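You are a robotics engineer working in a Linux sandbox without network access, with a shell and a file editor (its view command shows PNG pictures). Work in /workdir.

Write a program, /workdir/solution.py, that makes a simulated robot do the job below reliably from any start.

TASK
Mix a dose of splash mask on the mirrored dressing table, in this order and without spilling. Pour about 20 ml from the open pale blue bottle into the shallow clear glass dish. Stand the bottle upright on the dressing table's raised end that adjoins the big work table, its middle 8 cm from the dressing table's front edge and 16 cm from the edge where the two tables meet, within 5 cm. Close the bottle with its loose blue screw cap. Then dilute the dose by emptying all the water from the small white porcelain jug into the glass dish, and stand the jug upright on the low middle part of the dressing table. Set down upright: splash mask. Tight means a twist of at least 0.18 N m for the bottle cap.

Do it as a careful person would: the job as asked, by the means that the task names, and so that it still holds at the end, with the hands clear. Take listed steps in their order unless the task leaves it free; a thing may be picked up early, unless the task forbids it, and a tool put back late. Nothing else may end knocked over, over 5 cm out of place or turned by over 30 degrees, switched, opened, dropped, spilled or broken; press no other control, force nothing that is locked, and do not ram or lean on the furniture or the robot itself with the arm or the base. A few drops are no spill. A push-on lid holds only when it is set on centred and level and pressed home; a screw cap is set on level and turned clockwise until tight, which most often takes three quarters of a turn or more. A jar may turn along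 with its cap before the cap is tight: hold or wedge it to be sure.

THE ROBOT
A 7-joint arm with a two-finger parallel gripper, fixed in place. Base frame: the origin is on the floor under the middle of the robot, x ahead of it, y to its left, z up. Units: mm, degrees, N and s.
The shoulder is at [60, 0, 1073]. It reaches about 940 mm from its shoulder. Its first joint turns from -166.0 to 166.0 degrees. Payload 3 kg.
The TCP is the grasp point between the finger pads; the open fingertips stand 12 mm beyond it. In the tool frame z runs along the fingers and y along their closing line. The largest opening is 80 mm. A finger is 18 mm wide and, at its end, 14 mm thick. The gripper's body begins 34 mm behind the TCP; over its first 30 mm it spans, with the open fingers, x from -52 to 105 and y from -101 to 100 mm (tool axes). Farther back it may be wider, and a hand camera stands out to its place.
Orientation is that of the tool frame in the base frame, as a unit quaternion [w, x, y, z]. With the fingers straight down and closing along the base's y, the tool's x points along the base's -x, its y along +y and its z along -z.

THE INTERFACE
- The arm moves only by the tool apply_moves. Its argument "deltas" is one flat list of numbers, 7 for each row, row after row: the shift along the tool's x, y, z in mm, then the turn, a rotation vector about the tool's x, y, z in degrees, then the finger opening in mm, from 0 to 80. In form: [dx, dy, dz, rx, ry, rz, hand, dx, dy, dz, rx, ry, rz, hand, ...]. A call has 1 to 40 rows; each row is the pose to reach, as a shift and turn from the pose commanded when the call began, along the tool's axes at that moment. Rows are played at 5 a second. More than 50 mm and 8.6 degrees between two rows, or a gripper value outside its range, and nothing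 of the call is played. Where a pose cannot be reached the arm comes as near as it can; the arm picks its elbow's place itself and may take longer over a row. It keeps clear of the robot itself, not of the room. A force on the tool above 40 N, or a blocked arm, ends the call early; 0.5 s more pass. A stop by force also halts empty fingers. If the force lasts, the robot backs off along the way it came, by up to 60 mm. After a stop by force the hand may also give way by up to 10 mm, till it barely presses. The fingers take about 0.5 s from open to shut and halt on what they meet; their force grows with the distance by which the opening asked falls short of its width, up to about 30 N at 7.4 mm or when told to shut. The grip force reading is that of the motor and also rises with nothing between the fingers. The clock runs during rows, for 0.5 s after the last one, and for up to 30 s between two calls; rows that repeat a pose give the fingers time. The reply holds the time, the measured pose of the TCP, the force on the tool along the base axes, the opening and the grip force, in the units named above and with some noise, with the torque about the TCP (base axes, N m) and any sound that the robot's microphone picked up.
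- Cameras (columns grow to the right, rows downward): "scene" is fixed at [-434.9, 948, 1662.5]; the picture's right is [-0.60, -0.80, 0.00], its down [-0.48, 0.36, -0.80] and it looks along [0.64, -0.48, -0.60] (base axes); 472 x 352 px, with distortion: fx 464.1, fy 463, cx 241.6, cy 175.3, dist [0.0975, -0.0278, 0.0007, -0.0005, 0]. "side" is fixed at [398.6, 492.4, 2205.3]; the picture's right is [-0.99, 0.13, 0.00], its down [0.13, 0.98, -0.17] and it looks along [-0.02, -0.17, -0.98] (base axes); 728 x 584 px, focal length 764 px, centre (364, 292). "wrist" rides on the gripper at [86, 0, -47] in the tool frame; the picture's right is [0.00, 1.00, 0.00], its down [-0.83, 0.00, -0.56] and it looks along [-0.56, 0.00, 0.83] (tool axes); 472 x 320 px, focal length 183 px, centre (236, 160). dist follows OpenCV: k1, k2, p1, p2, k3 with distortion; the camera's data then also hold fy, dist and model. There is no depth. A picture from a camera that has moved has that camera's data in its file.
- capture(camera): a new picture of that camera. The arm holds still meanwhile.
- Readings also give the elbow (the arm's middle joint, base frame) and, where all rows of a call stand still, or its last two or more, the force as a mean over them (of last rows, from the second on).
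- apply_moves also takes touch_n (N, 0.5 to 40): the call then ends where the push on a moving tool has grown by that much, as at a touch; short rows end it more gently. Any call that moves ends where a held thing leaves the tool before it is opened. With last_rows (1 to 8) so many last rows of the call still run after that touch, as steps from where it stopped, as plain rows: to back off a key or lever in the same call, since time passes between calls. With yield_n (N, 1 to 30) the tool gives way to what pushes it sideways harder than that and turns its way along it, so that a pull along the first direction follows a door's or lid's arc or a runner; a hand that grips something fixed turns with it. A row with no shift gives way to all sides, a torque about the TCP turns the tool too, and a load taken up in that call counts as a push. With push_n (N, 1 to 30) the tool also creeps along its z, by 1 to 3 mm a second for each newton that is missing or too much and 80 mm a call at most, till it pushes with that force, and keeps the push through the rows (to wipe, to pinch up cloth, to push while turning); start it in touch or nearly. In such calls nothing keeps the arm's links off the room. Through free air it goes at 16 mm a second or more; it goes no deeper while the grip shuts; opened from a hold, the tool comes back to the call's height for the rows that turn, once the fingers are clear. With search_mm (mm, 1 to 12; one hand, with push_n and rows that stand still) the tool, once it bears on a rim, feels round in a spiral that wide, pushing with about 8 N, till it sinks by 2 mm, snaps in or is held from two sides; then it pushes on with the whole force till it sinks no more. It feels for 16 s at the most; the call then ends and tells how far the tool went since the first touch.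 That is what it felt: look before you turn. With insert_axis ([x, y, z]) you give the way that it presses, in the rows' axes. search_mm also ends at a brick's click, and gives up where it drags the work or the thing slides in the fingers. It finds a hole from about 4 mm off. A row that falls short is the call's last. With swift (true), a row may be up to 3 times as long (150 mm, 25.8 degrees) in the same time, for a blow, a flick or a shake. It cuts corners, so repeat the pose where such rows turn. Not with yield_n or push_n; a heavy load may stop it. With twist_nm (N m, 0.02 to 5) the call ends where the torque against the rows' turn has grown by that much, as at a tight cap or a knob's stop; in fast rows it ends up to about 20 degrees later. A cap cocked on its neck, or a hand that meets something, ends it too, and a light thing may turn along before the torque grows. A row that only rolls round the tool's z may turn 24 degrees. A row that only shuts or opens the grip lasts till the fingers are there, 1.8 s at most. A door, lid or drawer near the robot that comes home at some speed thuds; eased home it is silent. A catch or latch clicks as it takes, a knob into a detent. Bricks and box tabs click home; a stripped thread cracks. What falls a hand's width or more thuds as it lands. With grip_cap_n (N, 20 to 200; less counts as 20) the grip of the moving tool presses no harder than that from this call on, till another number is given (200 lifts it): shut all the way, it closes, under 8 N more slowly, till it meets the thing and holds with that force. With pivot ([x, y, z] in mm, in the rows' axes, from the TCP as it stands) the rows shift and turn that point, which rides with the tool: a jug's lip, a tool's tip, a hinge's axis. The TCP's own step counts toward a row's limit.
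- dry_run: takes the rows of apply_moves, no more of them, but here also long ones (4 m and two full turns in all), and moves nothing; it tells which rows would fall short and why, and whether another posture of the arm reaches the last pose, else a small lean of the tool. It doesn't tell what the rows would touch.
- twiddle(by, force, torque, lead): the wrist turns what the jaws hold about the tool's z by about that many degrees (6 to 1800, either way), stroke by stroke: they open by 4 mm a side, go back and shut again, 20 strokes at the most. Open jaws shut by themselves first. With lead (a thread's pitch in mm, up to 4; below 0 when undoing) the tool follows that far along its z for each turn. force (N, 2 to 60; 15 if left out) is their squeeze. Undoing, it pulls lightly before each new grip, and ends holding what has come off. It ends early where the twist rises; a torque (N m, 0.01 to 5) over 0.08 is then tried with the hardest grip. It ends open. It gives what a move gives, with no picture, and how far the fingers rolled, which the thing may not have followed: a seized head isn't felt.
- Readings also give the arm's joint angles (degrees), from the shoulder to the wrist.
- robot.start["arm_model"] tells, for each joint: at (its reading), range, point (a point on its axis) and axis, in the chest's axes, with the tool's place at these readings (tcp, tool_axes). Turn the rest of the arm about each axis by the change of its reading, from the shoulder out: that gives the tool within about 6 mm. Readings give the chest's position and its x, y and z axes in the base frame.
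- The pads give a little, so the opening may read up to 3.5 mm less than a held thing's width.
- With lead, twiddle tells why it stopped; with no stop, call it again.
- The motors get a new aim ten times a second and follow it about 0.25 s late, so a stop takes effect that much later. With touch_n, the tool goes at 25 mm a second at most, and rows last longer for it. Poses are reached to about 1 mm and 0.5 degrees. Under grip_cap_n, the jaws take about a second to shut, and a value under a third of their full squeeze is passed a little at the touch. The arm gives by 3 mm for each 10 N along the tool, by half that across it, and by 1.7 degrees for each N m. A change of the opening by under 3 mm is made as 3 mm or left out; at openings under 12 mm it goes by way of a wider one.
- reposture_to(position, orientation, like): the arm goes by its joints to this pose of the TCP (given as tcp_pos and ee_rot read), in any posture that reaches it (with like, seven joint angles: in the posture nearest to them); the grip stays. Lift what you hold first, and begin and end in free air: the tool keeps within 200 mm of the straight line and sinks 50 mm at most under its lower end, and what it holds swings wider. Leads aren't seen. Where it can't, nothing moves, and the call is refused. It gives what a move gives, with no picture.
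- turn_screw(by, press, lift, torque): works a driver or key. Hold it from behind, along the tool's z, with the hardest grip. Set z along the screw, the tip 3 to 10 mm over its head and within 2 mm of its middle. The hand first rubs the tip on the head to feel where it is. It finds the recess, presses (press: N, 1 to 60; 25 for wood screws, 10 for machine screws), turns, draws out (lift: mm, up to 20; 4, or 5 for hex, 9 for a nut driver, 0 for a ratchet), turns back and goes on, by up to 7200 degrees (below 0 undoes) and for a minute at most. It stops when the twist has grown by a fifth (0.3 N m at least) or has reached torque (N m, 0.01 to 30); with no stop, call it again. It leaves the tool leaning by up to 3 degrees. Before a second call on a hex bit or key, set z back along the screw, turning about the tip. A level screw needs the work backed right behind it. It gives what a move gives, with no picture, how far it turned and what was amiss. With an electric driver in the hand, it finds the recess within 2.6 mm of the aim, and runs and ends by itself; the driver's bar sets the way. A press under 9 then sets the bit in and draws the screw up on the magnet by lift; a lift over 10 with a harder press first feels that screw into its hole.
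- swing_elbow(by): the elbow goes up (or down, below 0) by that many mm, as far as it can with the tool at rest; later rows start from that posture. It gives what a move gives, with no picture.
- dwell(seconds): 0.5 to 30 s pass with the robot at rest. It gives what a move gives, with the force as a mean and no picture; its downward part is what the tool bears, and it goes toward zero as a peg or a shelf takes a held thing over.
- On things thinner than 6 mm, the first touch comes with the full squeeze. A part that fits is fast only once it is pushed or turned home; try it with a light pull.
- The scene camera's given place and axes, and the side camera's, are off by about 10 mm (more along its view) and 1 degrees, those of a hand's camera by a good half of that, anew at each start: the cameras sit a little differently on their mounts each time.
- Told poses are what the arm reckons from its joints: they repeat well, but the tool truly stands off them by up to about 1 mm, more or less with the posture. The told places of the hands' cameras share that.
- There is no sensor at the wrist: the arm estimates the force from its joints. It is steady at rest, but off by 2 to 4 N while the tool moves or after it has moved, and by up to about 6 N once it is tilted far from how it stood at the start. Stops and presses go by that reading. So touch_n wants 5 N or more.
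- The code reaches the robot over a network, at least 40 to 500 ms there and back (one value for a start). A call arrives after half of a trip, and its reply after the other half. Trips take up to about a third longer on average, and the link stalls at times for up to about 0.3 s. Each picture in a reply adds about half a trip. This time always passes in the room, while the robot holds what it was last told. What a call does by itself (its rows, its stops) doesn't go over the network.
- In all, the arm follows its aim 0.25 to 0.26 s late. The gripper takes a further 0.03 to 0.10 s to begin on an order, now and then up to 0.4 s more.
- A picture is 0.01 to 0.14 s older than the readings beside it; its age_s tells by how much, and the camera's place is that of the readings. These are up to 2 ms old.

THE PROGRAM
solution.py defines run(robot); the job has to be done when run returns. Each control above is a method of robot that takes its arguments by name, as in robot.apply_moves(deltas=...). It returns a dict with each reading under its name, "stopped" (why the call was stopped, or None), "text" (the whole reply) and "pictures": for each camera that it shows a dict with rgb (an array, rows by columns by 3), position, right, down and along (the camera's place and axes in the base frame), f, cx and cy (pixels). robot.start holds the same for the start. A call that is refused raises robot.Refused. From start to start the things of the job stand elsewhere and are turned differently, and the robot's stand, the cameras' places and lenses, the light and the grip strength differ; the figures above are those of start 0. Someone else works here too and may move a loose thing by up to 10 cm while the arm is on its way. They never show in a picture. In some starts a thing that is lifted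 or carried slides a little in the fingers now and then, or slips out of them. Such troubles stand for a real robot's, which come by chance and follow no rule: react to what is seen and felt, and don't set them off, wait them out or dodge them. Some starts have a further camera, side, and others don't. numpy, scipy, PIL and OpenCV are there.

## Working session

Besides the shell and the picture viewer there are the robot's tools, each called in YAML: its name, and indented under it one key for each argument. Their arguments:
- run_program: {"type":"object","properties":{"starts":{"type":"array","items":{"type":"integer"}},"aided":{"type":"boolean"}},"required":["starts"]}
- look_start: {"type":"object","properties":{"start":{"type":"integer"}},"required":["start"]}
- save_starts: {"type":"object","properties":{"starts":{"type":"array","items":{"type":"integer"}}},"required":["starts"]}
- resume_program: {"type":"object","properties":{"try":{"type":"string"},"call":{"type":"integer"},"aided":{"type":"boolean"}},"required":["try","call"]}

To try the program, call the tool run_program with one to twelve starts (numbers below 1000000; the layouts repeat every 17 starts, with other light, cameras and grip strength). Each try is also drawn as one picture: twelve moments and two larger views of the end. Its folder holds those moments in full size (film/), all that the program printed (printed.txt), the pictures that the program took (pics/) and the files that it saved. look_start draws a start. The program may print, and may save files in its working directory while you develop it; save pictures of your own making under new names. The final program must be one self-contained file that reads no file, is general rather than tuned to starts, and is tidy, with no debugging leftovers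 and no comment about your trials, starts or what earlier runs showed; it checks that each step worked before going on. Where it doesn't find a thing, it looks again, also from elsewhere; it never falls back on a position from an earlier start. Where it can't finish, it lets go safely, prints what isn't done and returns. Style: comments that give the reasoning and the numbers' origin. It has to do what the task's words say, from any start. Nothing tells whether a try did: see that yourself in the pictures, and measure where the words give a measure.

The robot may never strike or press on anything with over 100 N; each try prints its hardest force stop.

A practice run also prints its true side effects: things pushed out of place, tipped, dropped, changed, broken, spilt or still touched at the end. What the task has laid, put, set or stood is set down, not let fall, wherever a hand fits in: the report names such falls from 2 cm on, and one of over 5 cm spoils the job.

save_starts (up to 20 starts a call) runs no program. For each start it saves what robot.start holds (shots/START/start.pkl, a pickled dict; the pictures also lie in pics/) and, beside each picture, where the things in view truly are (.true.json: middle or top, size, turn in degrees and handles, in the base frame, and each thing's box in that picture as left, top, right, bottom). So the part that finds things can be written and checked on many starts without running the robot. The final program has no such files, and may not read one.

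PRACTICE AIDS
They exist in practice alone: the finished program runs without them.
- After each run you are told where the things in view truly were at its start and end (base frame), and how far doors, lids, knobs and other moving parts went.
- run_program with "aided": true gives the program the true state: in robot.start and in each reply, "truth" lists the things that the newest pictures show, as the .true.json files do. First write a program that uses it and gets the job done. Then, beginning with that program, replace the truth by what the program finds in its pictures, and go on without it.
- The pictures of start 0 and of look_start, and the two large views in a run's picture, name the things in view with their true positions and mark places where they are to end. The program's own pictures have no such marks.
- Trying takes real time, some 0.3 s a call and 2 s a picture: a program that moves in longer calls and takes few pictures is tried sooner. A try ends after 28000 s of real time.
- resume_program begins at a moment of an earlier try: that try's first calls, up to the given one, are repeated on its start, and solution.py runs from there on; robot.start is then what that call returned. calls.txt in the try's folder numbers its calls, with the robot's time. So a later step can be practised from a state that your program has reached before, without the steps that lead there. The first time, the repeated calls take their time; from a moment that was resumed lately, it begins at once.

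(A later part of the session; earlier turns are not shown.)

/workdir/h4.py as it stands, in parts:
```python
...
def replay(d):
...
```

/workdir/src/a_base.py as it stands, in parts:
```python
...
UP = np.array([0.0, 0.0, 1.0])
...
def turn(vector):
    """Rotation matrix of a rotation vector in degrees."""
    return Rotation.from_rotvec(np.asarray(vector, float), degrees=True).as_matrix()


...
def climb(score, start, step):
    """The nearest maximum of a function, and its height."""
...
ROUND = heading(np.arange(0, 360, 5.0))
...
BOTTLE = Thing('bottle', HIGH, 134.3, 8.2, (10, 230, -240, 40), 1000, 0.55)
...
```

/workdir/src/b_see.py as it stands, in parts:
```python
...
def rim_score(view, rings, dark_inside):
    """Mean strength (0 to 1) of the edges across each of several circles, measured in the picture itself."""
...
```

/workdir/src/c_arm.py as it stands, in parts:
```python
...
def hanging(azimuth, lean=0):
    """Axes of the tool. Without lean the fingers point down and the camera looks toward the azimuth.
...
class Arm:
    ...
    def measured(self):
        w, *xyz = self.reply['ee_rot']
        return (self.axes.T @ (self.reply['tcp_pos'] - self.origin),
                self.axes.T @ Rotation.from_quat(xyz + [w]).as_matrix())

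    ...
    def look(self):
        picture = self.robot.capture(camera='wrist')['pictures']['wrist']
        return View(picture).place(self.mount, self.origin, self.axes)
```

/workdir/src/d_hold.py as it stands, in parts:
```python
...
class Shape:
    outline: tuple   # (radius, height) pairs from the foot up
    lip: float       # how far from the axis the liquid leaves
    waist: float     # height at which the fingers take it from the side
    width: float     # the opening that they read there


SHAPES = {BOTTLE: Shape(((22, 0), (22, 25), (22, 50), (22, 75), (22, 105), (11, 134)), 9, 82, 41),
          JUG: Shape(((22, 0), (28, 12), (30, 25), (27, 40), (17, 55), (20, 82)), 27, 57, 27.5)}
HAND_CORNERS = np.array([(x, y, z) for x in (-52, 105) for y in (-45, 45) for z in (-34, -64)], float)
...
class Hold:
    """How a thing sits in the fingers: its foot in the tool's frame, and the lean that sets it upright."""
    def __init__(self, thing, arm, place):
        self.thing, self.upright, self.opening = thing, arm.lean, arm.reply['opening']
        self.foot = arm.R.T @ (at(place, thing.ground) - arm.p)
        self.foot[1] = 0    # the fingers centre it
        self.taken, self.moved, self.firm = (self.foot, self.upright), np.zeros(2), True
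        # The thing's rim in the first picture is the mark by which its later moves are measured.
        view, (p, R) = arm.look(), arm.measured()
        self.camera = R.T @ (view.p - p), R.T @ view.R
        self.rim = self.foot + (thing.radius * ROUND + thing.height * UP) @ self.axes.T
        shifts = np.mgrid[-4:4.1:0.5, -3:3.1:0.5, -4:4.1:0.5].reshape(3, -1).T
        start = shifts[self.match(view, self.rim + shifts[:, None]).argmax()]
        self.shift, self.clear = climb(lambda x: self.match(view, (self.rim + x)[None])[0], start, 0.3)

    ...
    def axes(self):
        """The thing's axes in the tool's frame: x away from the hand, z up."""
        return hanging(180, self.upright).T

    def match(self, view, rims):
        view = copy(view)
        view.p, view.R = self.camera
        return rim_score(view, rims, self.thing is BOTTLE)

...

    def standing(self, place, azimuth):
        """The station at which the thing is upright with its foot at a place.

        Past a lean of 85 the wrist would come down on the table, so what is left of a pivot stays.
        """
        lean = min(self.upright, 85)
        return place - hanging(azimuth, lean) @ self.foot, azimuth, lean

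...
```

```bash
cd /workdir && time python h4.py '03*' 2>&1 | head -80
```

```text
030_start3 44 bottle moved [29.5  4. ] LOOSE err [ 5.9 -0.9  2.5 -3. ] 0.19 0.62 clear 0.81
030_start3 46 bottle moved [ 31. -13.] LOOSE err [ 6.  -0.7 -2.7  0.9] 0.19 0.67 clear 0.81
030_start3 48 bottle moved [ 31. -13.] LOOSE err [ 14.7  -0.3  10.2 -28.3] 0.07 0.32 clear 0.81
030_start3 54 bottle moved [ 31. -13.] LOOSE err [  9.5   0.7   1.7 -12.6] 0.15 0.45 clear 0.81
030_start3 56 bottle moved [-2.  18.5] LOOSE err [ -5.9   0.8  16.1 -45.4] 0.09 0.58 clear 0.81
030_start3 60 bottle moved [-2.  18.5] LOOSE err [ -4.9   2.1  16.1 -47.2] 0.44 0.49 clear 0.81
030_start3 66 bottle moved [-2.  18.5] LOOSE err [ -2.6   0.8  14.9 -50.8] 0.17 0.36 clear 0.81
030_start3 72 bottle moved [-2.  18.5] LOOSE err [  2.3   1.3  17.3 -54.7] 0.15 0.36 clear 0.81
030_start5 72 bottle moved [18.5 10. ] LOOSE err [ 18.4   0.2  -0.6 -10.3] 0.60 0.66 clear 0.82
030_start5 75 bottle moved [27.  19.5] LOOSE err [ 27.3   0.4   5.9 -20. ] 0.51 0.76 clear 0.82
030_start5 79 bottle moved [27.  19.5] LOOSE err [ 26.8   0.5   6.3 -19.5] 0.75 0.79 clear 0.82
030_start5 81 bottle moved [0. 0.] firm err [-0.7  0.6 -0.7 -0.1] 0.50 0.81 clear 0.82
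031_start3 44 bottle moved [15.  0.] LOOSE err [ 1.   0.   0.5 -0.3] 0.20 0.81 clear 0.80
032_start14 76 bottle moved [-1.  -3.5] firm err [-1.3  0.2 -0.2  0.4] 0.34 0.78 clear 0.81
032_start14 256 jug moved [-2.   6.5] firm err [-1.4  0.4  3.8 -4.3] 0.49 0.70 clear 0.79
032_start14 258 jug moved [-2.   6.5] firm err [-1.4 -0.4  4.3 -3.8] 0.70 0.70 clear 0.79
032_start14 264 jug moved [-2.   6.5] firm err [-1.5 -0.2  4.3 -3.9] 0.74 0.74 clear 0.79
032_start14 270 jug moved [-2.   6.5] firm err [-1.   0.2  4.1 -4.4] 0.64 0.64 clear 0.79
032_start14 276 jug moved [-2.   9.5] firm err [-0.8 -0.1  3.7 -3.1] 0.59 0.72 clear 0.79
032_start14 282 jug moved [-2.   9.5] firm err [-1.5  0.3  2.8  1.1] 0.77 0.77 clear 0.79
032_start15 310 jug moved [0.5 4. ] firm err [ 0.7 -0.3  0.9 -0.9] 0.57 0.74 clear 0.80
032_start15 312 jug moved [-0.5  3.5] firm err [0.  0.  0.8 0.4] 0.71 0.78 clear 0.80
032_start16 66 bottle moved [16.   0.5] LOOSE err [15.7  0.6 -3.4 -0.5] 0.78 0.88 clear 0.78
032_start16 72 bottle moved [16.   0.5] LOOSE err [15.5 -0.4 -3.7  0.8] 0.88 0.88 clear 0.78
real	0m16.314s
user	0m13.865s
sys	0m2.237s
```

```bash
cd /workdir && python an.py '032_start16' | head -70; cat holdpics.py mont.py
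```

```text
== runs/032_start16
24 50s coarse bottle [ 42. -71.] err [-139.5    1.7] score 0.43
24 50s coarse cap [ 74. -71.] err [0.7 2.3] score 0.78
24 50s coarse dish [  68. -292.] err [0.6 3.3] score 0.07
24 50s coarse jug [  75. -682.] err [2.3 0.8] score 0.56
31 63s shift [-1.2  0.2  0. ]
31 63s close dish [  67. -295.] err [-0.4  0.3] score 0.17
31 63s fine dish [  67. -295.] err [-0.4  0.3] score 0.17
38 75s shift [-1.4  0.1  0. ]
38 75s close bottle [ 105. -153.] err [-76.5 -80.3] score 0.35
47 90s shift [-1.3 -0.1  0. ]
47 90s close bottle [182. -72.] err [0.5 0.7] score 0.69
56 104s shift [-1.2  0.1  0. ]
56 104s close bottle [181. -72.] err [-0.5  0.7] score 0.83
56 104s fine bottle [181.2 -72.3] err [-0.2  0.4] score 0.83
58 110s last bottle [183.2 -72.3] err [1.8 0.4] score 0.88
60 113s last bottle [183.2 -72.3] err [1.8 0.4] score 0.80
63 118s take bottle 41.50
66 121s hold bottle true-belief [15.9  0.6 -2.3] tilt 0 belief 0.6 open 41.5 [16.   0.5] [0.78 0.88] 0.78
66 121s trouble the bottle has slid too far in the fingers
68 123s hold bottle true-belief [16.   0.6 -2.3] tilt 0 belief 0.6 open 41.5 [16.   0.5] [0.88 0.88] 0.78
72 132s hold bottle true-belief [15.7 -0.4 -2.6] tilt 1 belief 0.3 open 41.5 [16.   0.5] [0.88 0.88] 0.78
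81 146s shift [-1.3  0.1  0. ]
81 146s close dish [  67. -295.] err [-0.4  0.3] score 0.16
81 146s fine dish [  67. -295.] err [-0.4  0.3] score 0.16
88 156s shift [-1.   0.5  0. ]
88 156s close bottle [ 231.2 -104.3] err [ 63.9 -28.8] score 0.48
97 170s shift [-1.4  0.2  0. ]
97 170s close bottle [189.2 -96.3] err [-50.2  18.9] score 0.49
106 184s shift [-1.4  0.3  0. ]
106 184s close bottle [192.2 -26.3] err [16.4 71.9] score 0.46
115 197s shift [-1.2  0.1  0. ]
115 197s close bottle [149.2 -97.3] err [-52.8 -60.6] score 0.35
124 211s shift [-1.3  0.3  0. ]
124 211s close bottle [ 215.2 -117.3] err [ 79.  -17.7] score 0.46
133 224s shift [-1.3 -0.1  0. ]
133 224s close bottle [ 173.2 -172. ] err [-49.9 -43.4] score 0.42
142 237s shift [-1.2 -0.   0. ]
142 237s close bottle [ 227.2 -160. ] err [68.5 13.1] score 0.39
151 251s shift [-1.1  0.1  0. ]
151 251s close bottle [ 182.2 -197. ] err [-54.3 -25.2] score 0.38
160 265s shift [-1.   0.2  0. ]
160 265s close bottle [ 168.2 -141. ] err [-1.1 56.9] score 0.47
169 278s shift [-1.3  0.2  0. ]
169 278s close bottle [ 223.2 -220. ] err [ 45.4 -67.4] score 0.51
178 292s shift [-1.2  0.3  0. ]
178 292s close bottle [ 191.2 -152. ] err [-19.1  68.5] score 0.46
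187 305s shift [-0.9  0.4  0. ]
187 305s close bottle [ 158.2 -192. ] err [-42.2 -28. ] score 0.35
196 318s shift [-1.3  0.3  0. ]
196 318s close bottle [ 169.2 -126. ] err [25.4 66.2] score 0.46
205 332s shift [-1.2  0.3  0. ]
205 332s close bottle [ 225.2 -135. ] err [46.7  2.8] score 0.46
205 332s trouble the bottle is not to be found
206 STOP None ['out of reach, approached as far as the arm can: row 15 (row 15: the arm is stretched; short by 2.0 mm and 5.0 degrees)'] [70.4, 63.6, -11.2, 26.6, 15.4, 113.6, 13.5]
208 342s hold bottle true-belief [16.4 -0.1 -1.9] tilt 50 belief 51.1 open 41.5 [16.   0.5] [0.86 0.87] 0.78
213 355s hold bottle true-belief [16.2  0.2 -2. ] tilt 1 belief 0.1 open 41.5 [16.   0.5] [0.88 0.88] 0.78
222 375s shift [-1.5  0.   0. ]
222 375s close dish [  67. -295.] err [-0.4  0.3] score 0.17
222 375s fine dish [  67. -295.] err [-0.4  0.3] score 0.17
231 390s shift [-1.2 -0.   0. ]
231 390s close bottle [ 231.2 -104.3] err [ 63.2 -29.5] score 0.48
240 403s shift [-1.5  0.3  0. ]
240 403s close bottle [189.2 -96.3] err [-50.2  18.9] score 0.45
249 416s shift [-1.1 -0.1  0. ]
249 416s close bottle [196.2 -28.3] err [21.2 72. ] score 0.48
258 429s shift [-1.1  0.3  0. ]
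258 429s close bottle [105.2 -48.3] err [-100.3  -10.9] score 0.36
267 443s shift [-1.1  0.2  0. ]
267 443s close bottle [191.  -89.3] err [ 99.3 -37.2] score 0.46
from an import *
from mont import mont
ims=[]
for spec in sys.argv[1:]:
    d,nums=spec.split(':'); nums=[int(n) for n in nums.split(',')]
    st,L=load('runs/'+d)
    for e in L:
        if e[0]=='call' and e[1] in nums:
            im=e[4]['picture']['rgb'].copy(); cv2.putText(im,f'{d[9:]}:{e[1]}',(5,15),0,0.5,(255,0,0),1); ims.append(im)
mont(ims,3,'v/a.png')
import pickle,sys,cv2,numpy as np
def mont(ims,cols,path,sc=1):
    h=max(i.shape[0] for i in ims); w=max(i.shape[1] for i in ims)
    rows=(len(ims)+cols-1)//cols
    M=np.zeros((rows*h,cols*w,3),np.uint8)
    for k,i in enumerate(ims):
        r,c=divmod(k,cols); M[r*h:r*h+i.shape[0],c*w:c*w+i.shape[1]]=i if i.ndim==3 else i[...,None]
    if sc!=1: M=cv2.resize(M,None,fx=sc,fy=sc,interpolation=cv2.INTER_CUBIC if sc>1 else cv2.INTER_AREA)
    cv2.imwrite(path,M[...,::-1])
if __name__=='__main__':
    for cam in ('scene','wrist','side'):
        ims=[]
        for s in range(17):
            d=pickle.load(open(f'shots/{s}/start.pkl','rb'))
            im=d['pictures'][cam]['rgb'].copy(); cv2.putText(im,str(s),(5,20),0,0.7,(255,0,0),2); ims.append(im)
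        mont(ims[:9],3,f'v/{cam}_a.png',0.7 if cam=='side' else 1);mont(ims[9:],3,f'v/{cam}_b.png',0.7 if cam=='side' else 1)
def plot(curves,w=230,h=110,lo=None,hi=None,mark=None,text=''):
    im=np.full((h,w,3),255,np.uint8); cols=[(0,0,0),(200,0,0),(0,140,0),(0,0,220),(200,120,0),(150,0,150)]
    lo=min(np.min(c) for c in curves) if lo is None else lo; hi=max(np.max(c) for c in curves) if hi is None else hi
    if mark is not None: im[:,int(mark*(w-1))]=(255,150,150)
    for k,c in enumerate(curves):
        pts=np.c_[np.linspace(0,w-1,len(c)),(h-2)*(1-(np.array(c)-lo)/(hi-lo+1e-9))].round().astype(np.int32); cv2.polylines(im,[pts],False,cols[k%6],1,cv2.LINE_AA)
    im[-1]=im[:,-1]=128; cv2.putText(im,text,(3,12),0,0.4,(0,0,200),1); return im
```

```bash
cd /workdir && cat > h5.py <<'E'
"""Score at the true pose versus best rival, for each logged in-hand picture."""
from h4 import *
for d in sorted(sum([glob.glob('runs/'+p) for p in sys.argv[1:]],[])):
    out={}
    Hold_follow=Hold.follow
    def follow(self,view):
        foot, upright = self.taken
        down = -hanging(180, upright)[2]
        moves = np.r_[[np.zeros(2)], np.mgrid[-2:32.1:0.5, -20:20.1:0.5].reshape(2, -1).T]
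        pivots = turn(moves[:, 1:] * [0, -1, 0])
        sc = self.match(view, (self.rim + moves[:, :1, None] * down) @ pivots.transpose(0, 2, 1) + self.shift)
        far=np.hypot(moves[:,0]/3,moves[:,1]/3)>1
        b=np.where(far,sc,0).argmax()
        self.scores=(sc[0]/self.clear,sc[b]/self.clear,moves[b])
    Hold.follow=follow
    for n,h,v,err in replay(d):
        if err is None: continue
        out.setdefault(h.thing.name,[]).append((n,*h.scores,err))
    for k,l in out.items():
        still=[x for x in l if abs(x[4][:3]).max()<3.5 and abs(x[4][3])<2]
        if still:
            lo=min(still,key=lambda x:x[1]); hi=max(still,key=lambda x:x[2]-x[1])
            print(d[5:],k,len(still),'/',len(l),'lowest %d %.2f'%lo[:2],'| rival %d %.2f vs %.2f'%hi[:3],hi[3])
E
python h5.py '027*' '028*' '029*' '03*' 2>&1
```

```text
027_start1 bottle 5 / 5 lowest 44 1.00 | rival 46 1.00 vs 0.86 [3. 2.]
027_start2 bottle 5 / 5 lowest 46 1.00 | rival 46 1.00 vs 0.86 [3.  1.5]
027_start2 jug 2 / 10 lowest 195 0.99 | rival 195 0.99 vs 0.89 [0.5 3.5]
027_start3 bottle 5 / 5 lowest 44 0.54 | rival 44 0.54 vs 0.93 [2.  2.5]
027_start5 bottle 5 / 5 lowest 46 0.98 | rival 46 0.98 vs 0.78 [26. 20.]
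027_start5 jug 10 / 10 lowest 213 0.96 | rival 198 1.00 vs 0.88 [-0.5  3. ]
027_start6 bottle 5 / 5 lowest 46 0.97 | rival 46 0.97 vs 0.87 [28.  19.5]
027_start6 jug 10 / 10 lowest 191 0.94 | rival 191 0.94 vs 0.85 [3.  1.5]
027_start7 bottle 3 / 5 lowest 46 0.99 | rival 46 0.99 vs 0.94 [27.5 19.5]
027_start7 jug 10 / 10 lowest 218 0.96 | rival 231 0.97 vs 0.88 [3.  1.5]
028_start10 bottle 5 / 5 lowest 56 0.93 | rival 56 0.93 vs 0.94 [3. 1.]
028_start10 jug 1 / 10 lowest 203 1.00 | rival 203 1.00 vs 0.88 [0. 7.]
028_start11 bottle 2 / 5 lowest 44 1.00 | rival 44 1.00 vs 0.79 [22.5  6.5]
028_start11 jug 1 / 10 lowest 270 1.00 | rival 270 1.00 vs 0.89 [0.5 3. ]
028_start12 bottle 5 / 5 lowest 46 1.00 | rival 46 1.00 vs 0.81 [3. 2.]
028_start12 jug 10 / 10 lowest 247 0.98 | rival 247 0.98 vs 0.89 [2.5 2. ]
028_start13 bottle 5 / 5 lowest 46 0.96 | rival 46 0.96 vs 0.83 [26.  14.5]
028_start13 jug 2 / 10 lowest 206 1.00 | rival 206 1.00 vs 0.87 [3. 1.]
028_start8 bottle 5 / 5 lowest 46 0.99 | rival 46 0.99 vs 0.90 [26. 14.]
028_start8 jug 2 / 10 lowest 238 1.00 | rival 238 1.00 vs 0.89 [0.5 3. ]
028_start9 bottle 3 / 5 lowest 44 0.99 | rival 46 1.01 vs 0.93 [2.5 2. ]
028_start9 jug 1 / 10 lowest 256 1.00 | rival 256 1.00 vs 0.90 [2.5 2. ]
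029_start0 bottle 20 / 20 lowest 68 0.83 | rival 79 0.99 vs 0.93 [27.5 15. ]
029_start4 bottle 23 / 23 lowest 74 0.80 | rival 81 0.91 vs 0.96 [28. 20.]
030_start0 bottle 20 / 20 lowest 72 0.83 | rival 72 0.83 vs 0.79 [24.5 12. ]
030_start1 bottle 20 / 20 lowest 70 0.88 | rival 46 1.00 vs 0.85 [3. 2.]
030_start2 bottle 19 / 19 lowest 68 0.88 | rival 64 0.90 vs 0.80 [3. 1.]
030_start5 bottle 20 / 20 lowest 72 0.73 | rival 72 0.73 vs 0.81 [18.5 10. ]
030_start7 bottle 18 / 18 lowest 64 0.83 | rival 75 0.96 vs 0.95 [28. 20.]
031_start14 bottle 17 / 17 lowest 78 0.75 | rival 78 0.75 vs 0.72 [8.5 3. ]
031_start3 bottle 19 / 21 lowest 109 0.88 | rival 109 0.88 vs 0.87 [23. 18.]
031_start3 jug 16 / 16 lowest 306 0.90 | rival 302 0.92 vs 0.86 [2.5 2. ]
032_start1 bottle 19 / 19 lowest 76 0.88 | rival 76 0.88 vs 0.78 [5.5 2. ]
032_start1 jug 17 / 17 lowest 280 0.86 | rival 278 0.86 vs 0.85 [3.  1.5]
032_start14 bottle 11 / 17 lowest 74 0.92 | rival 52 0.97 vs 0.82 [27. 20.]
032_start14 jug 4 / 17 lowest 262 0.59 | rival 262 0.59 vs 0.94 [-2.   6.5]
032_start15 bottle 19 / 19 lowest 72 0.76 | rival 88 0.78 vs 0.73 [26.5 11. ]
032_start15 jug 14 / 17 lowest 304 0.83 | rival 304 0.83 vs 0.83 [2. 4.]
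032_start16 bottle 7 / 7 lowest 356 0.75 | rival 356 0.75 vs 1.11 [15.  0.]
```

```bash
cd /workdir && python holdpics.py 030_start5:44,72,75 032_start16:64,66 031_start3:44 032_start14:256,276,282
```

```text
(no output)
```

View /workdir/v/a.png

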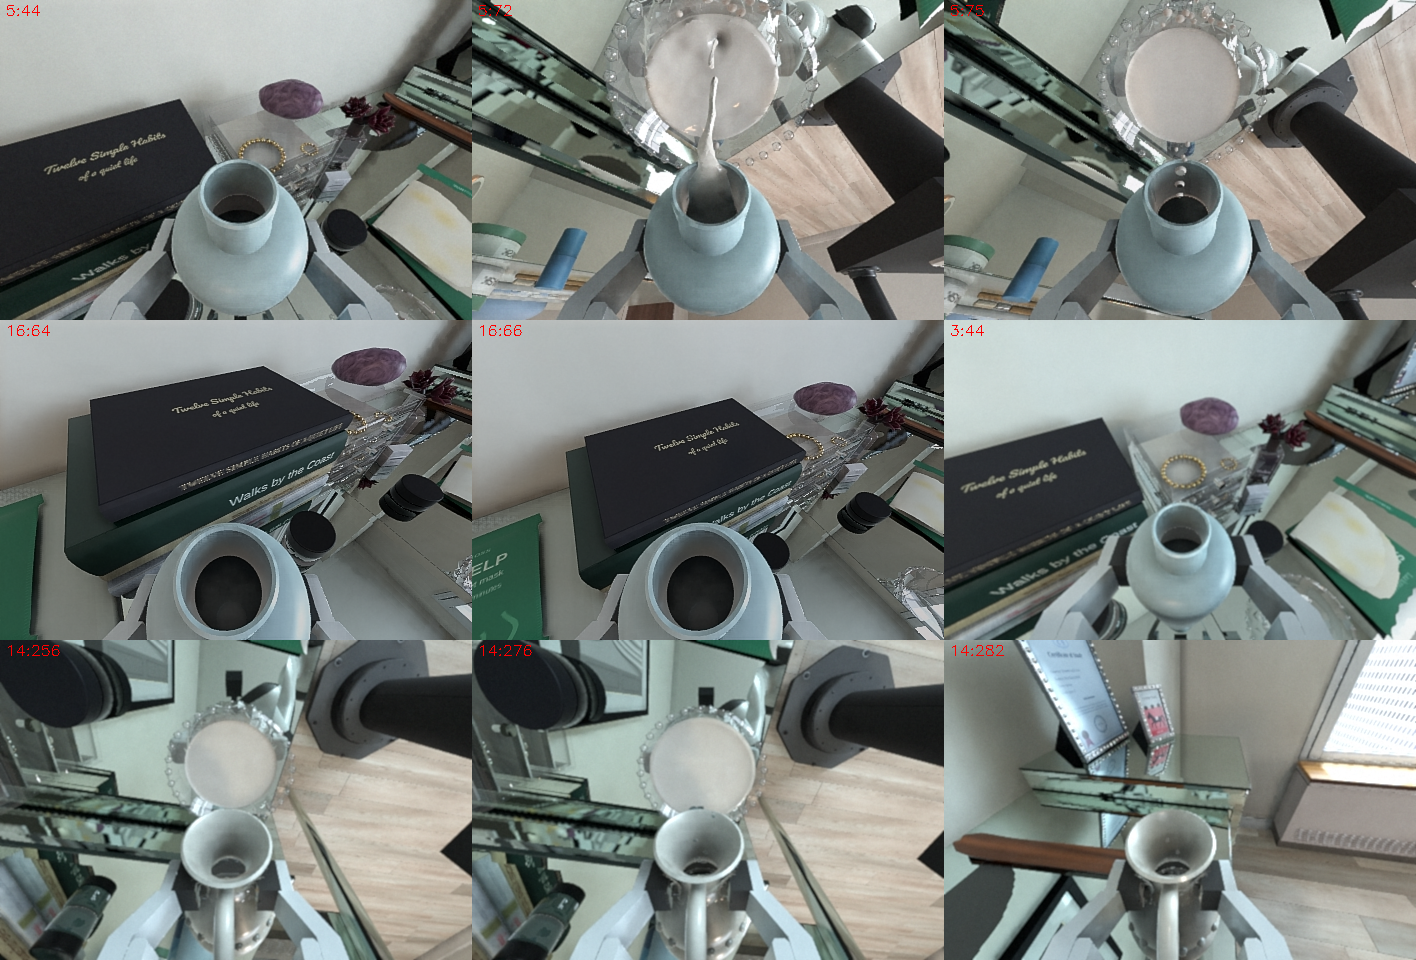

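```bash
cd /workdir && cat > h6.py <<'E'
from h4 import *
rs=np.arange(6,26,0.5); prof={}
for d in sorted(sum([glob.glob('runs/'+p) for p in sys.argv[1:]],[])):
    for n,h,v,err in replay(d):
        if err is None:
            c=h.rim.mean(0)+h.shift
            vv=copy(v); vv.p,vv.R=h.camera
            rings=c+rs[:,None,None]*(ROUND@h.axes.T)
            prof.setdefault(h.thing.name,[]).append(rim_score(vv,rings,False))
            print(d[5:],h.thing.name,h.shift,h.camera[0],end=' | ')
for k,p in prof.items():
    print(); print(k)
    np.set_printoptions(precision=2)
    print(np.c_[rs,np.mean(p,0),np.min(p,0)].T)
E
python h6.py '028*' '03*' 2>&1 | tail -12
```

```text
 [ 0.41  0.41  0.43  0.59  0.8   0.77  0.57  0.61  0.5   0.39  0.36  0.37  0.37  0.39  0.39  0.39  0.39  0.4   0.4   0.4   0.39  0.39  0.4   0.41  0.41  0.41  0.41  0.41  0.41  0.41  0.41  0.41
   0.4   0.4   0.41  0.41  0.4   0.4   0.4   0.4 ]
 [ 0.34  0.36  0.38  0.38  0.72  0.6   0.49  0.49  0.26  0.32  0.3   0.3   0.29  0.33  0.33  0.34  0.32  0.35  0.36  0.35  0.33  0.34  0.34  0.33  0.32  0.34  0.32  0.3   0.3   0.34  0.35  0.34
   0.32  0.34  0.32  0.33  0.31  0.32  0.29  0.28]]

jug
[[ 6.    6.5   7.    7.5   8.    8.5   9.    9.5  10.   10.5  11.   11.5  12.   12.5  13.   13.5  14.   14.5  15.   15.5  16.   16.5  17.   17.5  18.   18.5  19.   19.5  20.   20.5  21.   21.5
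  22.   22.5  23.   23.5  24.   24.5  25.   25.5 ]
 [ 0.38  0.37  0.37  0.37  0.38  0.38  0.39  0.39  0.38  0.37  0.36  0.36  0.37  0.37  0.4   0.43  0.43  0.41  0.39  0.38  0.4   0.55  0.58  0.69  0.8   0.72  0.49  0.39  0.36  0.35  0.34  0.34
   0.34  0.34  0.34  0.34  0.32  0.31  0.3   0.3 ]
 [ 0.28  0.26  0.27  0.29  0.32  0.34  0.34  0.34  0.34  0.33  0.33  0.32  0.33  0.34  0.37  0.34  0.34  0.36  0.35  0.29  0.32  0.46  0.51  0.63  0.76  0.66  0.41  0.33  0.3   0.3   0.29  0.28
   0.3   0.29  0.29  0.28  0.29  0.27  0.26  0.26]]
```

```bash
cd /workdir && python - <<'E'
import re
p='src/d_hold.py'; s=open(p).read()
s=s.replace('''    lip: float       # how far from the axis the liquid leaves
''','''    rim: tuple       # inner and outer radius of the mouth
    lip: float       # how far from the axis the liquid leaves
''')
s=s.replace("(11, 134)), 9, 82, 41)","(11, 134)), (8.2, 9.6), 9, 82, 41)").replace("(20, 82)), 27, 57, 27.5)","(20, 82)), (16.7, 18.1), 27, 57, 27.5)")
old=s[s.index("        # The thing's rim in the first"):s.index("    def standing")]
new='''        if self.upright < 45:    # from above, the fingers hide too much of the rim
            self.rim = None
            return
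        # The rim in the first picture is the mark by which later moves are measured.
        view, (p, R) = arm.look(), arm.measured()
        self.camera = R.T @ (view.p - p), R.T @ view.R
        self.rim = self.foot + (np.multiply.outer(SHAPES[thing].rim, ROUND) + thing.height * UP) @ self.axes.T
        shifts = np.mgrid[-4:4.1:0.5, -3:3.1:0.5, -4:4.1:0.5].reshape(3, -1).T
        start = shifts[self.match(view, self.rim + shifts[:, None, None]).argmax()]
        self.shift, self.clear = climb(lambda x: self.match(view, (self.rim + x)[None])[0], start, 0.3)

    @property
    def axes(self):
        """The thing's axes in the tool's frame: x away from the hand, z up."""
        return hanging(180, self.upright).T

    def match(self, view, rims):
        """Both edges of the rim count, for one alone can be taken for the lower end of the neck."""
        view = copy(view)
        view.p, view.R = self.camera
        return (rim_score(view, rims[:, 0], self.thing is BOTTLE) + rim_score(view, rims[:, 1], False)) / 2

    def follow(self, view):
        """Follows the thing as it slides down or pivots between the pads."""
        if self.rim is None:
            return
        foot, upright = self.taken
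        down = -hanging(180, upright)[2]
        moves = np.r_[[self.moved], np.mgrid[-2:32.1:0.5, -20:20.1:0.5].reshape(2, -1).T]
        pivots = turn(moves[:, 1:] * [0, -1, 0])
        scores = self.match(view, (self.rim + moves[:, :1, None, None] * down) @ pivots.transpose(0, 2, 1)[:, None] + self.shift)
        # A move has to gain more than the picture's grain explains, and a long one more than a short one.
        cost = 0.05 + 0.004 * np.linalg.norm(moves - self.moved, axis=1)
        cost[0] = 0
        best = (scores - cost).argmax()
        self.scores = scores[0], scores[best]  # dev
        seen = scores[best] > 0.68 * self.clear
        if seen and best:
            self.moved = moves[best]
            self.foot, self.upright = pivots[best] @ (foot + self.moved[0] * down), upright + self.moved[1]
        self.firm = seen and self.moved[0] < 8 and abs(self.moved[1]) < 15

'''
s=s.replace(old,new); open(p,'w').write(s)
p='h5.py'; s=open(p).read()
s=s.replace("(self.rim + moves[:, :1, None] * down) @ pivots.transpose(0, 2, 1) + self.shift","(self.rim + moves[:, :1, None, None] * down) @ pivots.transpose(0, 2, 1)[:, None] + self.shift")
s=s.replace("far=np.hypot(moves[:,0]/3,moves[:,1]/3)>1","far=np.hypot(moves[:,0]/5,moves[:,1]/5)>1")
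open(p,'w').write(s)
E
(python h5.py '027*' '028*' '029*' '03*' > /tmp/h5.txt 2>&1 &) ; python h4.py '027*' '028*' '029*' '03*' 2>&1; sleep 20; cat /tmp/h5.txt
```

```text
027_start2 197 jug moved [-1.5  6. ] firm err [ 0.2  0.3 -0.1 -0.1] 0.54 0.70 clear 0.76
027_start3 44 bottle moved [1. 2.] firm err [ 0.4  0.4  2.3 -1. ] 0.43 0.68 clear 0.71
027_start7 56 bottle moved [ 0.  -3.5] firm err [-0.7 -0.1  0.8 -0.6] 0.37 0.70 clear 0.72
028_start10 56 bottle moved [1. 0.] firm err [ 0.9 -0.   1.3  0.9] 0.65 0.74 clear 0.77
028_start10 205 jug moved [0. 0.] firm err [ 0.5 -0.6 -0.3  2.9] 0.69 0.69 clear 0.74
028_start10 210 jug moved [0. 0.] firm err [ 0.1  0.2 -0.5  2.8] 0.71 0.71 clear 0.74
028_start10 216 jug moved [0. 0.] firm err [ 0.2  0.6 -0.7  2.8] 0.71 0.71 clear 0.74
028_start10 223 jug moved [0. 0.] firm err [ 0.5 -0.  -0.5  3.5] 0.69 0.69 clear 0.74
028_start11 46 bottle moved [1. 5.] firm err [ 0.6  0.9  1.7 -1.1] 0.34 0.71 clear 0.69
028_start11 272 jug moved [2.  2.5] firm err [0.3 0.8 0.4 0.5] 0.50 0.75 clear 0.73
028_start11 287 jug moved [-2.   7.5] firm err [-0.7  0.5  1.8 -1. ] 0.40 0.71 clear 0.73
028_start13 210 jug moved [-1.   5.5] firm err [-0.4  0.2  0.3 -1.5] 0.55 0.71 clear 0.73
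028_start13 223 jug moved [-2.  9.] firm err [-1.2 -0.4  2.2 -1.4] 0.54 0.69 clear 0.73
028_start8 242 jug moved [-1.  5.] firm err [-0.1  0.3  0.4 -0.3] 0.55 0.72 clear 0.74
028_start9 56 bottle moved [ 1.5 -4. ] firm err [ 0.9  0.4  0.1 -0.8] 0.31 0.72 clear 0.76
028_start9 258 jug moved [3.  2.5] firm err [-0.3 -0.2  0.1  1.4] 0.56 0.72 clear 0.74
028_start9 260 jug moved [-0.5  4. ] firm err [ 0.1 -0.5 -0.8 -0.8] 0.56 0.72 clear 0.74
029_start4 90 bottle moved [1. 0.] firm err [ 0.9  0.6 -1.  -0. ] 0.62 0.68 clear 0.73
030_start3 44 bottle moved [29.5  4. ] LOOSE err [ 5.9 -0.9  2.5 -3. ] 0.26 0.66 clear 0.72
030_start3 46 bottle moved [ 32.  -12.5] LOOSE err [ 7.1 -0.7 -2.8  0.4] 0.29 0.68 clear 0.72
030_start3 48 bottle moved [ 32.  -12.5] LOOSE err [ 15.7  -0.3  10.1 -28.8] 0.16 0.41 clear 0.72
030_start3 52 bottle moved [-2.  19.5] LOOSE err [-17.2   1.   25.8 -46.5] 0.25 0.51 clear 0.72
030_start3 54 bottle moved [-2.  19.5] LOOSE err [-18.2   0.7  24.6 -45.1] 0.48 0.48 clear 0.72
030_start3 60 bottle moved [-2.  19.5] LOOSE err [ -4.9   2.1  16.3 -48.2] 0.52 0.52 clear 0.72
030_start3 66 bottle moved [-2.  19.5] LOOSE err [ -2.7   0.8  15.1 -51.8] 0.25 0.36 clear 0.72
030_start3 72 bottle moved [-2.  19.5] LOOSE err [  2.3   1.3  17.6 -55.7] 0.21 0.39 clear 0.72
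031_start3 44 bottle moved [14.5 -0.5] LOOSE err [ 0.5  0.   0.4 -0.5] 0.29 0.73 clear 0.71
032_start14 76 bottle moved [-1. -4.] firm err [-1.4  0.2 -0.3  0.9] 0.38 0.65 clear 0.70
032_start14 256 jug moved [-2.  7.] firm err [-1.3  0.4  4.  -4.8] 0.47 0.64 clear 0.72
032_start14 258 jug moved [-2.  7.] firm err [-1.4 -0.4  4.5 -4.3] 0.64 0.64 clear 0.72
032_start14 264 jug moved [-2.  7.] firm err [-1.5 -0.2  4.4 -4.4] 0.69 0.69 clear 0.72
032_start14 270 jug moved [-2.  7.] firm err [-0.9  0.2  4.2 -4.9] 0.63 0.63 clear 0.72
032_start14 276 jug moved [-2.  7.] firm err [-0.9 -0.1  3.1 -0.6] 0.63 0.63 clear 0.72
032_start15 310 jug moved [-0.5  4. ] firm err [-0.3 -0.3  1.  -0.9] 0.56 0.66 clear 0.73
027_start1 bottle 5 / 5 lowest 59 0.96 | rival 59 0.96 vs 0.85 [5.5 2.5]
027_start2 bottle 5 / 5 lowest 59 0.99 | rival 59 0.99 vs 0.87 [4.5 3. ]
027_start2 jug 2 / 10 lowest 195 0.99 | rival 193 1.00 vs 0.89 [-1. -5.]
027_start3 bottle 5 / 5 lowest 44 0.60 | rival 46 0.61 vs 0.91 [5. 5.]
027_start5 bottle 5 / 5 lowest 56 0.98 | rival 46 0.98 vs 0.85 [26. 20.]
027_start5 jug 10 / 10 lowest 213 0.97 | rival 216 1.00 vs 0.88 [-0.5 -5. ]
027_start6 bottle 5 / 5 lowest 59 0.95 | rival 56 0.96 vs 0.89 [4.  3.5]
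027_start6 jug 10 / 10 lowest 191 0.95 | rival 187 1.00 vs 0.90 [-1. -5.]
027_start7 bottle 3 / 5 lowest 46 0.98 | rival 46 0.98 vs 0.98 [28.5 20. ]
027_start7 jug 10 / 10 lowest 218 0.95 | rival 214 1.00 vs 0.90 [-1. -5.]
028_start10 bottle 5 / 5 lowest 59 0.84 | rival 59 0.84 vs 0.84 [4.5 3. ]
028_start10 jug 1 / 10 lowest 203 1.00 | rival 203 1.00 vs 0.92 [-1. -5.]
028_start11 bottle 2 / 5 lowest 42 1.00 | rival 44 1.01 vs 0.83 [25. 10.]
028_start11 jug 1 / 10 lowest 270 1.00 | rival 270 1.00 vs 0.82 [-1. -5.]
028_start12 bottle 5 / 5 lowest 59 0.94 | rival 59 0.94 vs 0.84 [4.  3.5]
028_start12 jug 10 / 10 lowest 247 0.98 | rival 247 0.98 vs 0.87 [-1. -5.]
028_start13 bottle 5 / 5 lowest 59 0.95 | rival 46 0.96 vs 0.88 [28.5 17.5]
028_start13 jug 2 / 10 lowest 206 1.00 | rival 208 1.01 vs 0.89 [-1. -5.]
028_start8 bottle 5 / 5 lowest 59 0.95 | rival 46 0.99 vs 0.97 [29.5 20. ]
028_start8 jug 2 / 10 lowest 238 1.00 | rival 238 1.00 vs 0.89 [-1. -5.]
028_start9 bottle 3 / 5 lowest 46 0.98 | rival 44 1.00 vs 0.90 [3.5 4. ]
028_start9 jug 1 / 10 lowest 256 1.00 | rival 256 1.00 vs 0.89 [-0.5 -5. ]
029_start0 bottle 20 / 20 lowest 68 0.87 | rival 75 0.98 vs 0.97 [29.5 19.5]
029_start4 bottle 23 / 23 lowest 74 0.83 | rival 81 0.87 vs 0.96 [28.5 20. ]
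030_start0 bottle 20 / 20 lowest 72 0.87 | rival 79 0.99 vs 1.00 [30. 20.]
030_start1 bottle 20 / 20 lowest 70 0.86 | rival 79 0.98 vs 0.89 [28. 20.]
030_start2 bottle 19 / 19 lowest 68 0.81 | rival 68 0.81 vs 0.81 [19.5  7.5]
030_start5 bottle 20 / 20 lowest 72 0.79 | rival 75 0.91 vs 0.95 [27.  19.5]
030_start7 bottle 18 / 18 lowest 68 0.87 | rival 75 0.96 vs 0.96 [28. 20.]
031_start14 bottle 17 / 17 lowest 78 0.84 | rival 46 1.00 vs 0.92 [4.5 3.5]
031_start3 bottle 19 / 21 lowest 109 0.91 | rival 109 0.91 vs 0.90 [23.5 20. ]
031_start3 jug 16 / 16 lowest 310 0.96 | rival 312 0.97 vs 0.89 [-0.5  5. ]
032_start1 bottle 19 / 19 lowest 88 0.88 | rival 76 0.89 vs 0.85 [5.5 2.5]
032_start1 jug 17 / 17 lowest 260 0.93 | rival 288 0.98 vs 0.89 [-1. -5.]
032_start14 bottle 11 / 17 lowest 74 0.90 | rival 74 0.90 vs 0.83 [28. 20.]
032_start14 jug 4 / 17 lowest 262 0.67 | rival 262 0.67 vs 0.95 [-2.  7.]
032_start15 bottle 19 / 19 lowest 84 0.83 | rival 88 0.86 vs 0.78 [26.5 10.5]
032_start15 jug 14 / 17 lowest 306 0.92 | rival 282 1.01 vs 0.85 [0.5 7.5]
032_start16 bottle 7 / 7 lowest 356 0.80 | rival 356 0.80 vs 0.95 [15.5  0.5]
```

```bash
cd /workdir && python an.py '032_start14' hold touched pool | tail -22 | cut -c1-150; python an.py '032_start15' hold touched pool | tail -20 | cut -c1-150
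```

```text
223 340s hold jug true-belief [0.2 0.1 0.1] tilt 1 belief 0.2 open 36.8 [0. 0.] 0 0.74
226 345s hold jug true-belief [ 0.3  0.3 -0. ] tilt 1 belief 0.2 open 36.8 [0. 0.] 0 0.74
228 349s touched -0.10
250 381s hold jug true-belief [-0.7 -0.2 -0.6] tilt 0 belief 0.1 open 27.4 [0. 0.] [0.80 0.80] 0.79
252 384s hold jug true-belief [-1.2 -0.1 -0.5] tilt 20 belief 19.9 open 27.4 [0. 0.] [0.75 0.75] 0.79
254 388s hold jug true-belief [-1.1  0.2 -0.8] tilt 55 belief 54.8 open 27.4 [0. 0.] [0.74 0.74] 0.79
256 390s hold jug true-belief [-2.3  0.4  3.6] tilt 77 belief 81.3 open 27.1 [-2.   6.5] [0.49 0.70] 0.79
258 394s hold jug true-belief [-2.3 -0.4  4.1] tilt 76 belief 79.8 open 26.9 [-2.   6.5] [0.71 0.71] 0.79
260 397s hold jug true-belief [-2.5 -0.3  3.6] tilt 86 belief 89.9 open 26.9 [-2.   6.5] [0.76 0.76] 0.79
262 400s hold jug true-belief [-2.4 -0.3  4. ] tilt 95 belief 99.7 open 26.9 [-2.   6.5] [0.76 0.76] 0.79
264 403s hold jug true-belief [-2.5 -0.2  4.1] tilt 106 belief 109.9 open 26.9 [-2.   6.5] [0.74 0.74] 0.79
266 406s hold jug true-belief [-1.8  0.1  4.5] tilt 116 belief 120.4 open 26.9 [-2.   6.5] [0.70 0.70] 0.79
268 410s hold jug true-belief [-2.2 -0.7  4.4] tilt 126 belief 130.0 open 26.9 [-2.   6.5] [0.69 0.69] 0.79
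270 413s hold jug true-belief [-1.9  0.2  3.9] tilt 136 belief 140.3 open 26.9 [-2.   6.5] [0.64 0.64] 0.79
272 416s hold jug true-belief [-1.6  0.2  4. ] tilt 146 belief 150.2 open 26.9 [-2.   6.5] [0.66 0.66] 0.79
274 420s hold jug true-belief [-1.6  0.2  4. ] tilt 146 belief 150.2 open 26.9 [-2.   6.5] [0.66 0.66] 0.79
276 425s hold jug true-belief [-1.7 -0.1  3.3] tilt 78 belief 80.6 open 26.9 [-2.  9.] [0.61 0.73] 0.79
276 425s pool 80.50 41.28 0.55 50.00
278 429s hold jug true-belief [-2.3  0.2  3. ] tilt 38 belief 40.4 open 26.9 [-2.  9.] [0.69 0.70] 0.79
280 432s hold jug true-belief [-2.3 -0.   3.1] tilt 2 belief 0.4 open 26.9 [-2.  9.] [0.74 0.74] 0.79
282 435s hold jug true-belief [-2.4  0.3  2.4] tilt 2 belief 0.4 open 26.9 [-2.  9.] [0.77 0.77] 0.79
284 442s touched 1.75
261 345s hold jug true-belief [-0.4  0.2 10.8] tilt 0 belief 0.1 open 36.3 [0. 0.] 0 0.74
282 374s hold jug true-belief [ 0.1 -0.7  0.6] tilt 0 belief 0.0 open 27.3 [0. 0.] [0.80 0.80] 0.80
284 377s hold jug true-belief [-0.6 -0.1  0.9] tilt 20 belief 19.6 open 27.3 [0. 0.] [0.73 0.73] 0.80
286 380s hold jug true-belief [-0.6 -0.5  0.8] tilt 55 belief 54.8 open 27.3 [0. 0.] [0.76 0.76] 0.80
288 383s hold jug true-belief [-0.4 -0.4  0.1] tilt 75 belief 74.8 open 27.3 [0. 0.] [0.79 0.79] 0.80
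290 385s hold jug true-belief [-1.1 -0.2  0.3] tilt 80 belief 79.9 open 27.3 [0. 0.] [0.79 0.79] 0.80
292 387s hold jug true-belief [-1.1 -0.5 -0.2] tilt 90 belief 89.6 open 27.3 [0. 0.] [0.84 0.85] 0.80
294 390s hold jug true-belief [-0.8 -1.1  0.1] tilt 100 belief 99.9 open 27.3 [0. 0.] [0.83 0.84] 0.80
296 393s hold jug true-belief [-0.7 -0.9 -0.1] tilt 110 belief 109.9 open 27.3 [0. 0.] [0.81 0.81] 0.80
298 396s hold jug true-belief [-0.6 -0.2  0.5] tilt 120 belief 120.0 open 27.3 [0. 0.] [0.81 0.82] 0.80
300 398s hold jug true-belief [-0.7 -0.4  0.1] tilt 130 belief 129.9 open 27.3 [0. 0.] [0.77 0.79] 0.80
302 401s hold jug true-belief [-1.  -0.7  0.5] tilt 140 belief 140.0 open 27.3 [0. 0.] [0.72 0.73] 0.80
304 404s hold jug true-belief [-0.8  0.2  0.7] tilt 150 belief 149.8 open 27.3 [0. 0.] [0.66 0.71] 0.80
306 407s hold jug true-belief [-0.8  0.2  0.7] tilt 150 belief 149.8 open 27.3 [0. 0.] [0.67 0.70] 0.80
308 412s hold jug true-belief [-0.4  0.1 -0.1] tilt 78 belief 77.7 open 27.3 [0. 0.] [0.78 0.78] 0.80
308 412s pool 78.00 41.19 0.64 50.00
310 415s hold jug true-belief [ 0.7 -0.3  1.1] tilt 43 belief 43.9 open 27.1 [0.5 4. ] [0.57 0.74] 0.80
312 419s hold jug true-belief [0.1 0.  1.1] tilt 1 belief 0.6 open 27.1 [-0.5  3.5] [0.72 0.78] 0.80
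314 421s hold jug true-belief [ 0.4 -0.1  1.4] tilt 1 belief 0.6 open 27.1 [-0.5  3.5] [0.75 0.75] 0.80
316 427s touched 0.00
```

```bash
cd /workdir && python - <<'E'
p='src/d_hold.py'; s=open(p).read()
old=s[s.index("        foot, upright = self.taken\n        down"):s.index("        # A move has to gain")]
new='''        foot, upright = self.taken
        up = hanging(180, upright)[2]
        hinge = foot - (foot @ up) * up    # the pads touch it abreast of its axis
        moves = np.r_[[self.moved], np.mgrid[-1:32.1:0.5, -20:20.1:0.5].reshape(2, -1).T]
        pivots = turn(moves[:, 1:] * [0, -1, 0])
        rims = (self.rim - hinge - moves[:, :1, None, None] * up) @ pivots.transpose(0, 2, 1)[:, None] + hinge
        scores = self.match(view, rims + self.shift)
'''
s=s.replace(old,new)
s=s.replace("self.foot, self.upright = pivots[best] @ (foot + self.moved[0] * down), upright + self.moved[1]","self.foot = pivots[best] @ (foot - hinge - self.moved[0] * up) + hinge\n            self.upright = upright + self.moved[1]")
open(p,'w').write(s)
E
python h4.py '027*' '028*' '029*' '031*' '032*' 2>&1
```

```text
027_start2 197 jug moved [0.  6.5] firm err [ 0.8  0.3  0.  -0.6] 0.54 0.71 clear 0.76
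027_start3 44 bottle moved [1. 2.] firm err [ 0.5  0.4  2.3 -1. ] 0.43 0.68 clear 0.71
027_start7 56 bottle moved [ 0.  -3.5] firm err [-0.7 -0.1  0.8 -0.6] 0.37 0.70 clear 0.72
028_start10 56 bottle moved [1. 0.] firm err [ 0.9 -0.   1.3  0.9] 0.65 0.74 clear 0.77
028_start10 205 jug moved [0. 0.] firm err [ 0.5 -0.6 -0.3  2.9] 0.69 0.69 clear 0.74
028_start10 210 jug moved [0. 0.] firm err [ 0.1  0.2 -0.5  2.8] 0.71 0.71 clear 0.74
028_start10 216 jug moved [0. 0.] firm err [ 0.2  0.6 -0.7  2.8] 0.71 0.71 clear 0.74
028_start10 223 jug moved [0. 0.] firm err [ 0.5 -0.  -0.5  3.5] 0.69 0.69 clear 0.74
028_start11 46 bottle moved [1. 5.] firm err [ 0.5  0.9  1.7 -1.1] 0.34 0.71 clear 0.69
028_start11 272 jug moved [2.5 2.5] firm err [0.5 0.8 0.3 0.5] 0.50 0.75 clear 0.73
028_start11 287 jug moved [-1.   7.5] firm err [-0.8  0.5  1.9 -1. ] 0.40 0.71 clear 0.73
028_start13 210 jug moved [-0.5  5.5] firm err [-0.6  0.2  0.4 -1.5] 0.55 0.72 clear 0.73
028_start13 223 jug moved [-1.  9.] firm err [-1.4 -0.4  2.4 -1.4] 0.54 0.69 clear 0.73
028_start13 226 jug moved [-1. 12.] firm err [-1.3 -0.5  2.3 -1.4] 0.62 0.69 clear 0.73
028_start8 242 jug moved [-0.5  5. ] firm err [-0.3  0.3  0.4 -0.3] 0.55 0.72 clear 0.74
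028_start9 56 bottle moved [ 1.5 -4. ] firm err [ 1.   0.4  0.  -0.8] 0.31 0.72 clear 0.76
028_start9 258 jug moved [3.5 2.5] firm err [-0.2 -0.2  0.1  1.4] 0.56 0.72 clear 0.74
028_start9 260 jug moved [0.  3.5] firm err [-0.  -0.5 -0.9 -0.3] 0.55 0.72 clear 0.74
029_start4 90 bottle moved [1. 0.] firm err [ 0.9  0.6 -1.  -0. ] 0.62 0.68 clear 0.73
031_start3 44 bottle moved [14.5 -0.5] LOOSE err [ 0.5  0.   0.4 -0.5] 0.29 0.73 clear 0.71
032_start14 76 bottle moved [-1. -4.] firm err [-1.4  0.2 -0.3  0.9] 0.38 0.65 clear 0.70
032_start14 256 jug moved [-1.  7.] firm err [-1.3  0.4  4.  -4.8] 0.47 0.64 clear 0.72
032_start14 258 jug moved [-1.  7.] firm err [-1.3 -0.4  4.5 -4.3] 0.64 0.64 clear 0.72
032_start14 264 jug moved [-1.  7.] firm err [-1.4 -0.2  4.5 -4.4] 0.69 0.69 clear 0.72
032_start14 270 jug moved [-1.  7.] firm err [-0.9  0.2  4.3 -4.9] 0.63 0.63 clear 0.72
032_start14 276 jug moved [-1.  7.] firm err [-0.8 -0.1  3.1 -0.6] 0.63 0.63 clear 0.72
032_start15 310 jug moved [0. 4.] firm err [-0.4 -0.3  1.1 -0.9] 0.56 0.66 clear 0.73
```

```bash
cd /workdir && cat moved.py; python moved.py '02[7-9]*' '03*' 2>&1 | tail -40; cat runs/032_start1/printed.txt | head -30; ls runs/032_start1
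```

```text
from an import *
for d in sorted(glob.glob('runs/'+sys.argv[1])):
    st,L=load(d); seen={}; out=[]
    def key(t):
        return t['name']
    for e in [('call',0,'',{},dict(truth={t['name']:t for t in st.get('truth',[])},clock=0,tcp_pos=st['tcp_pos'],opening=80))]+L:
        if e[0]!='call': continue
        for n,t in e[4]['truth'].items():
            if 'centre' not in t or n=='jar lid': continue
            c=np.array(t['centre'])
            if n in seen and np.linalg.norm(c-seen[n][0])>4 and not seen[n][1]:
                near=np.linalg.norm(c-e[4].get('tcp_pos',np.zeros(3)))
                if near>75 or n not in NAMES.values(): out.append(f"{n} call {e[1]} t {e[4].get('clock')} by {c-seen[n][0]} hand {near:.0f} (last seen {seen[n][2]})")
                else: seen[n]=(c,True,e[1]); continue
            seen[n]=(c,seen[n][1] if n in seen else False,e[1])
    print(d,out)
runs/027_start1 []
runs/027_start2 []
runs/027_start3 []
runs/027_start5 []
runs/027_start6 []
runs/027_start7 []
runs/028_start10 []
runs/028_start11 []
runs/028_start12 ['gold beaded ring call 247 t None by [  0.   0. -71.] hand 1103 (last seen 246)', 'gold beaded ring call 249 t 330.7 by [ 0.  0. 71.] hand 207 (last seen 248)']
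runs/028_start13 []
runs/028_start8 ['gold beaded ring call 56 t None by [  0.   0. -71.] hand 1102 (last seen 55)', 'gold beaded ring call 57 t 89.3 by [ 0.  0. 71.] hand 204 (last seen 56)', 'gold beaded ring call 242 t None by [  0.   0. -71.] hand 1102 (last seen 241)', 'gold beaded ring call 244 t 322.7 by [ 0.  0. 71.] hand 199 (last seen 243)']
runs/028_start9 []
runs/029_start0 ['gold beaded ring call 99 t 175.7 by [  0.   0. -71.] hand 214 (last seen 98)', 'gold beaded ring call 100 t 178.2 by [ 0.  0. 71.] hand 215 (last seen 99)', 'gold beaded ring call 103 t 184.8 by [  0.   0. -71.] hand 243 (last seen 102)', 'gold beaded ring call 104 t 188.7 by [ 0.  0. 71.] hand 316 (last seen 103)']
runs/029_start4 ['gold beaded ring call 87 t None by [  0.   0. -71.] hand 1139 (last seen 86)', 'gold beaded ring call 88 t 124.6 by [ 0.  0. 71.] hand 230 (last seen 87)', 'gold beaded ring call 105 t 153.4 by [  0.   0. -71.] hand 217 (last seen 104)', 'gold beaded ring call 106 t 155.7 by [ 0.  0. 71.] hand 218 (last seen 105)', 'gold beaded ring call 109 t 161.4 by [  0.   0. -71.] hand 247 (last seen 108)', 'gold beaded ring call 110 t 164.7 by [ 0.  0. 71.] hand 314 (last seen 109)']
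poured 19 ml
done
calls.txt
film
film.png
log.pkl
pics
printed.txt
solution.py
```

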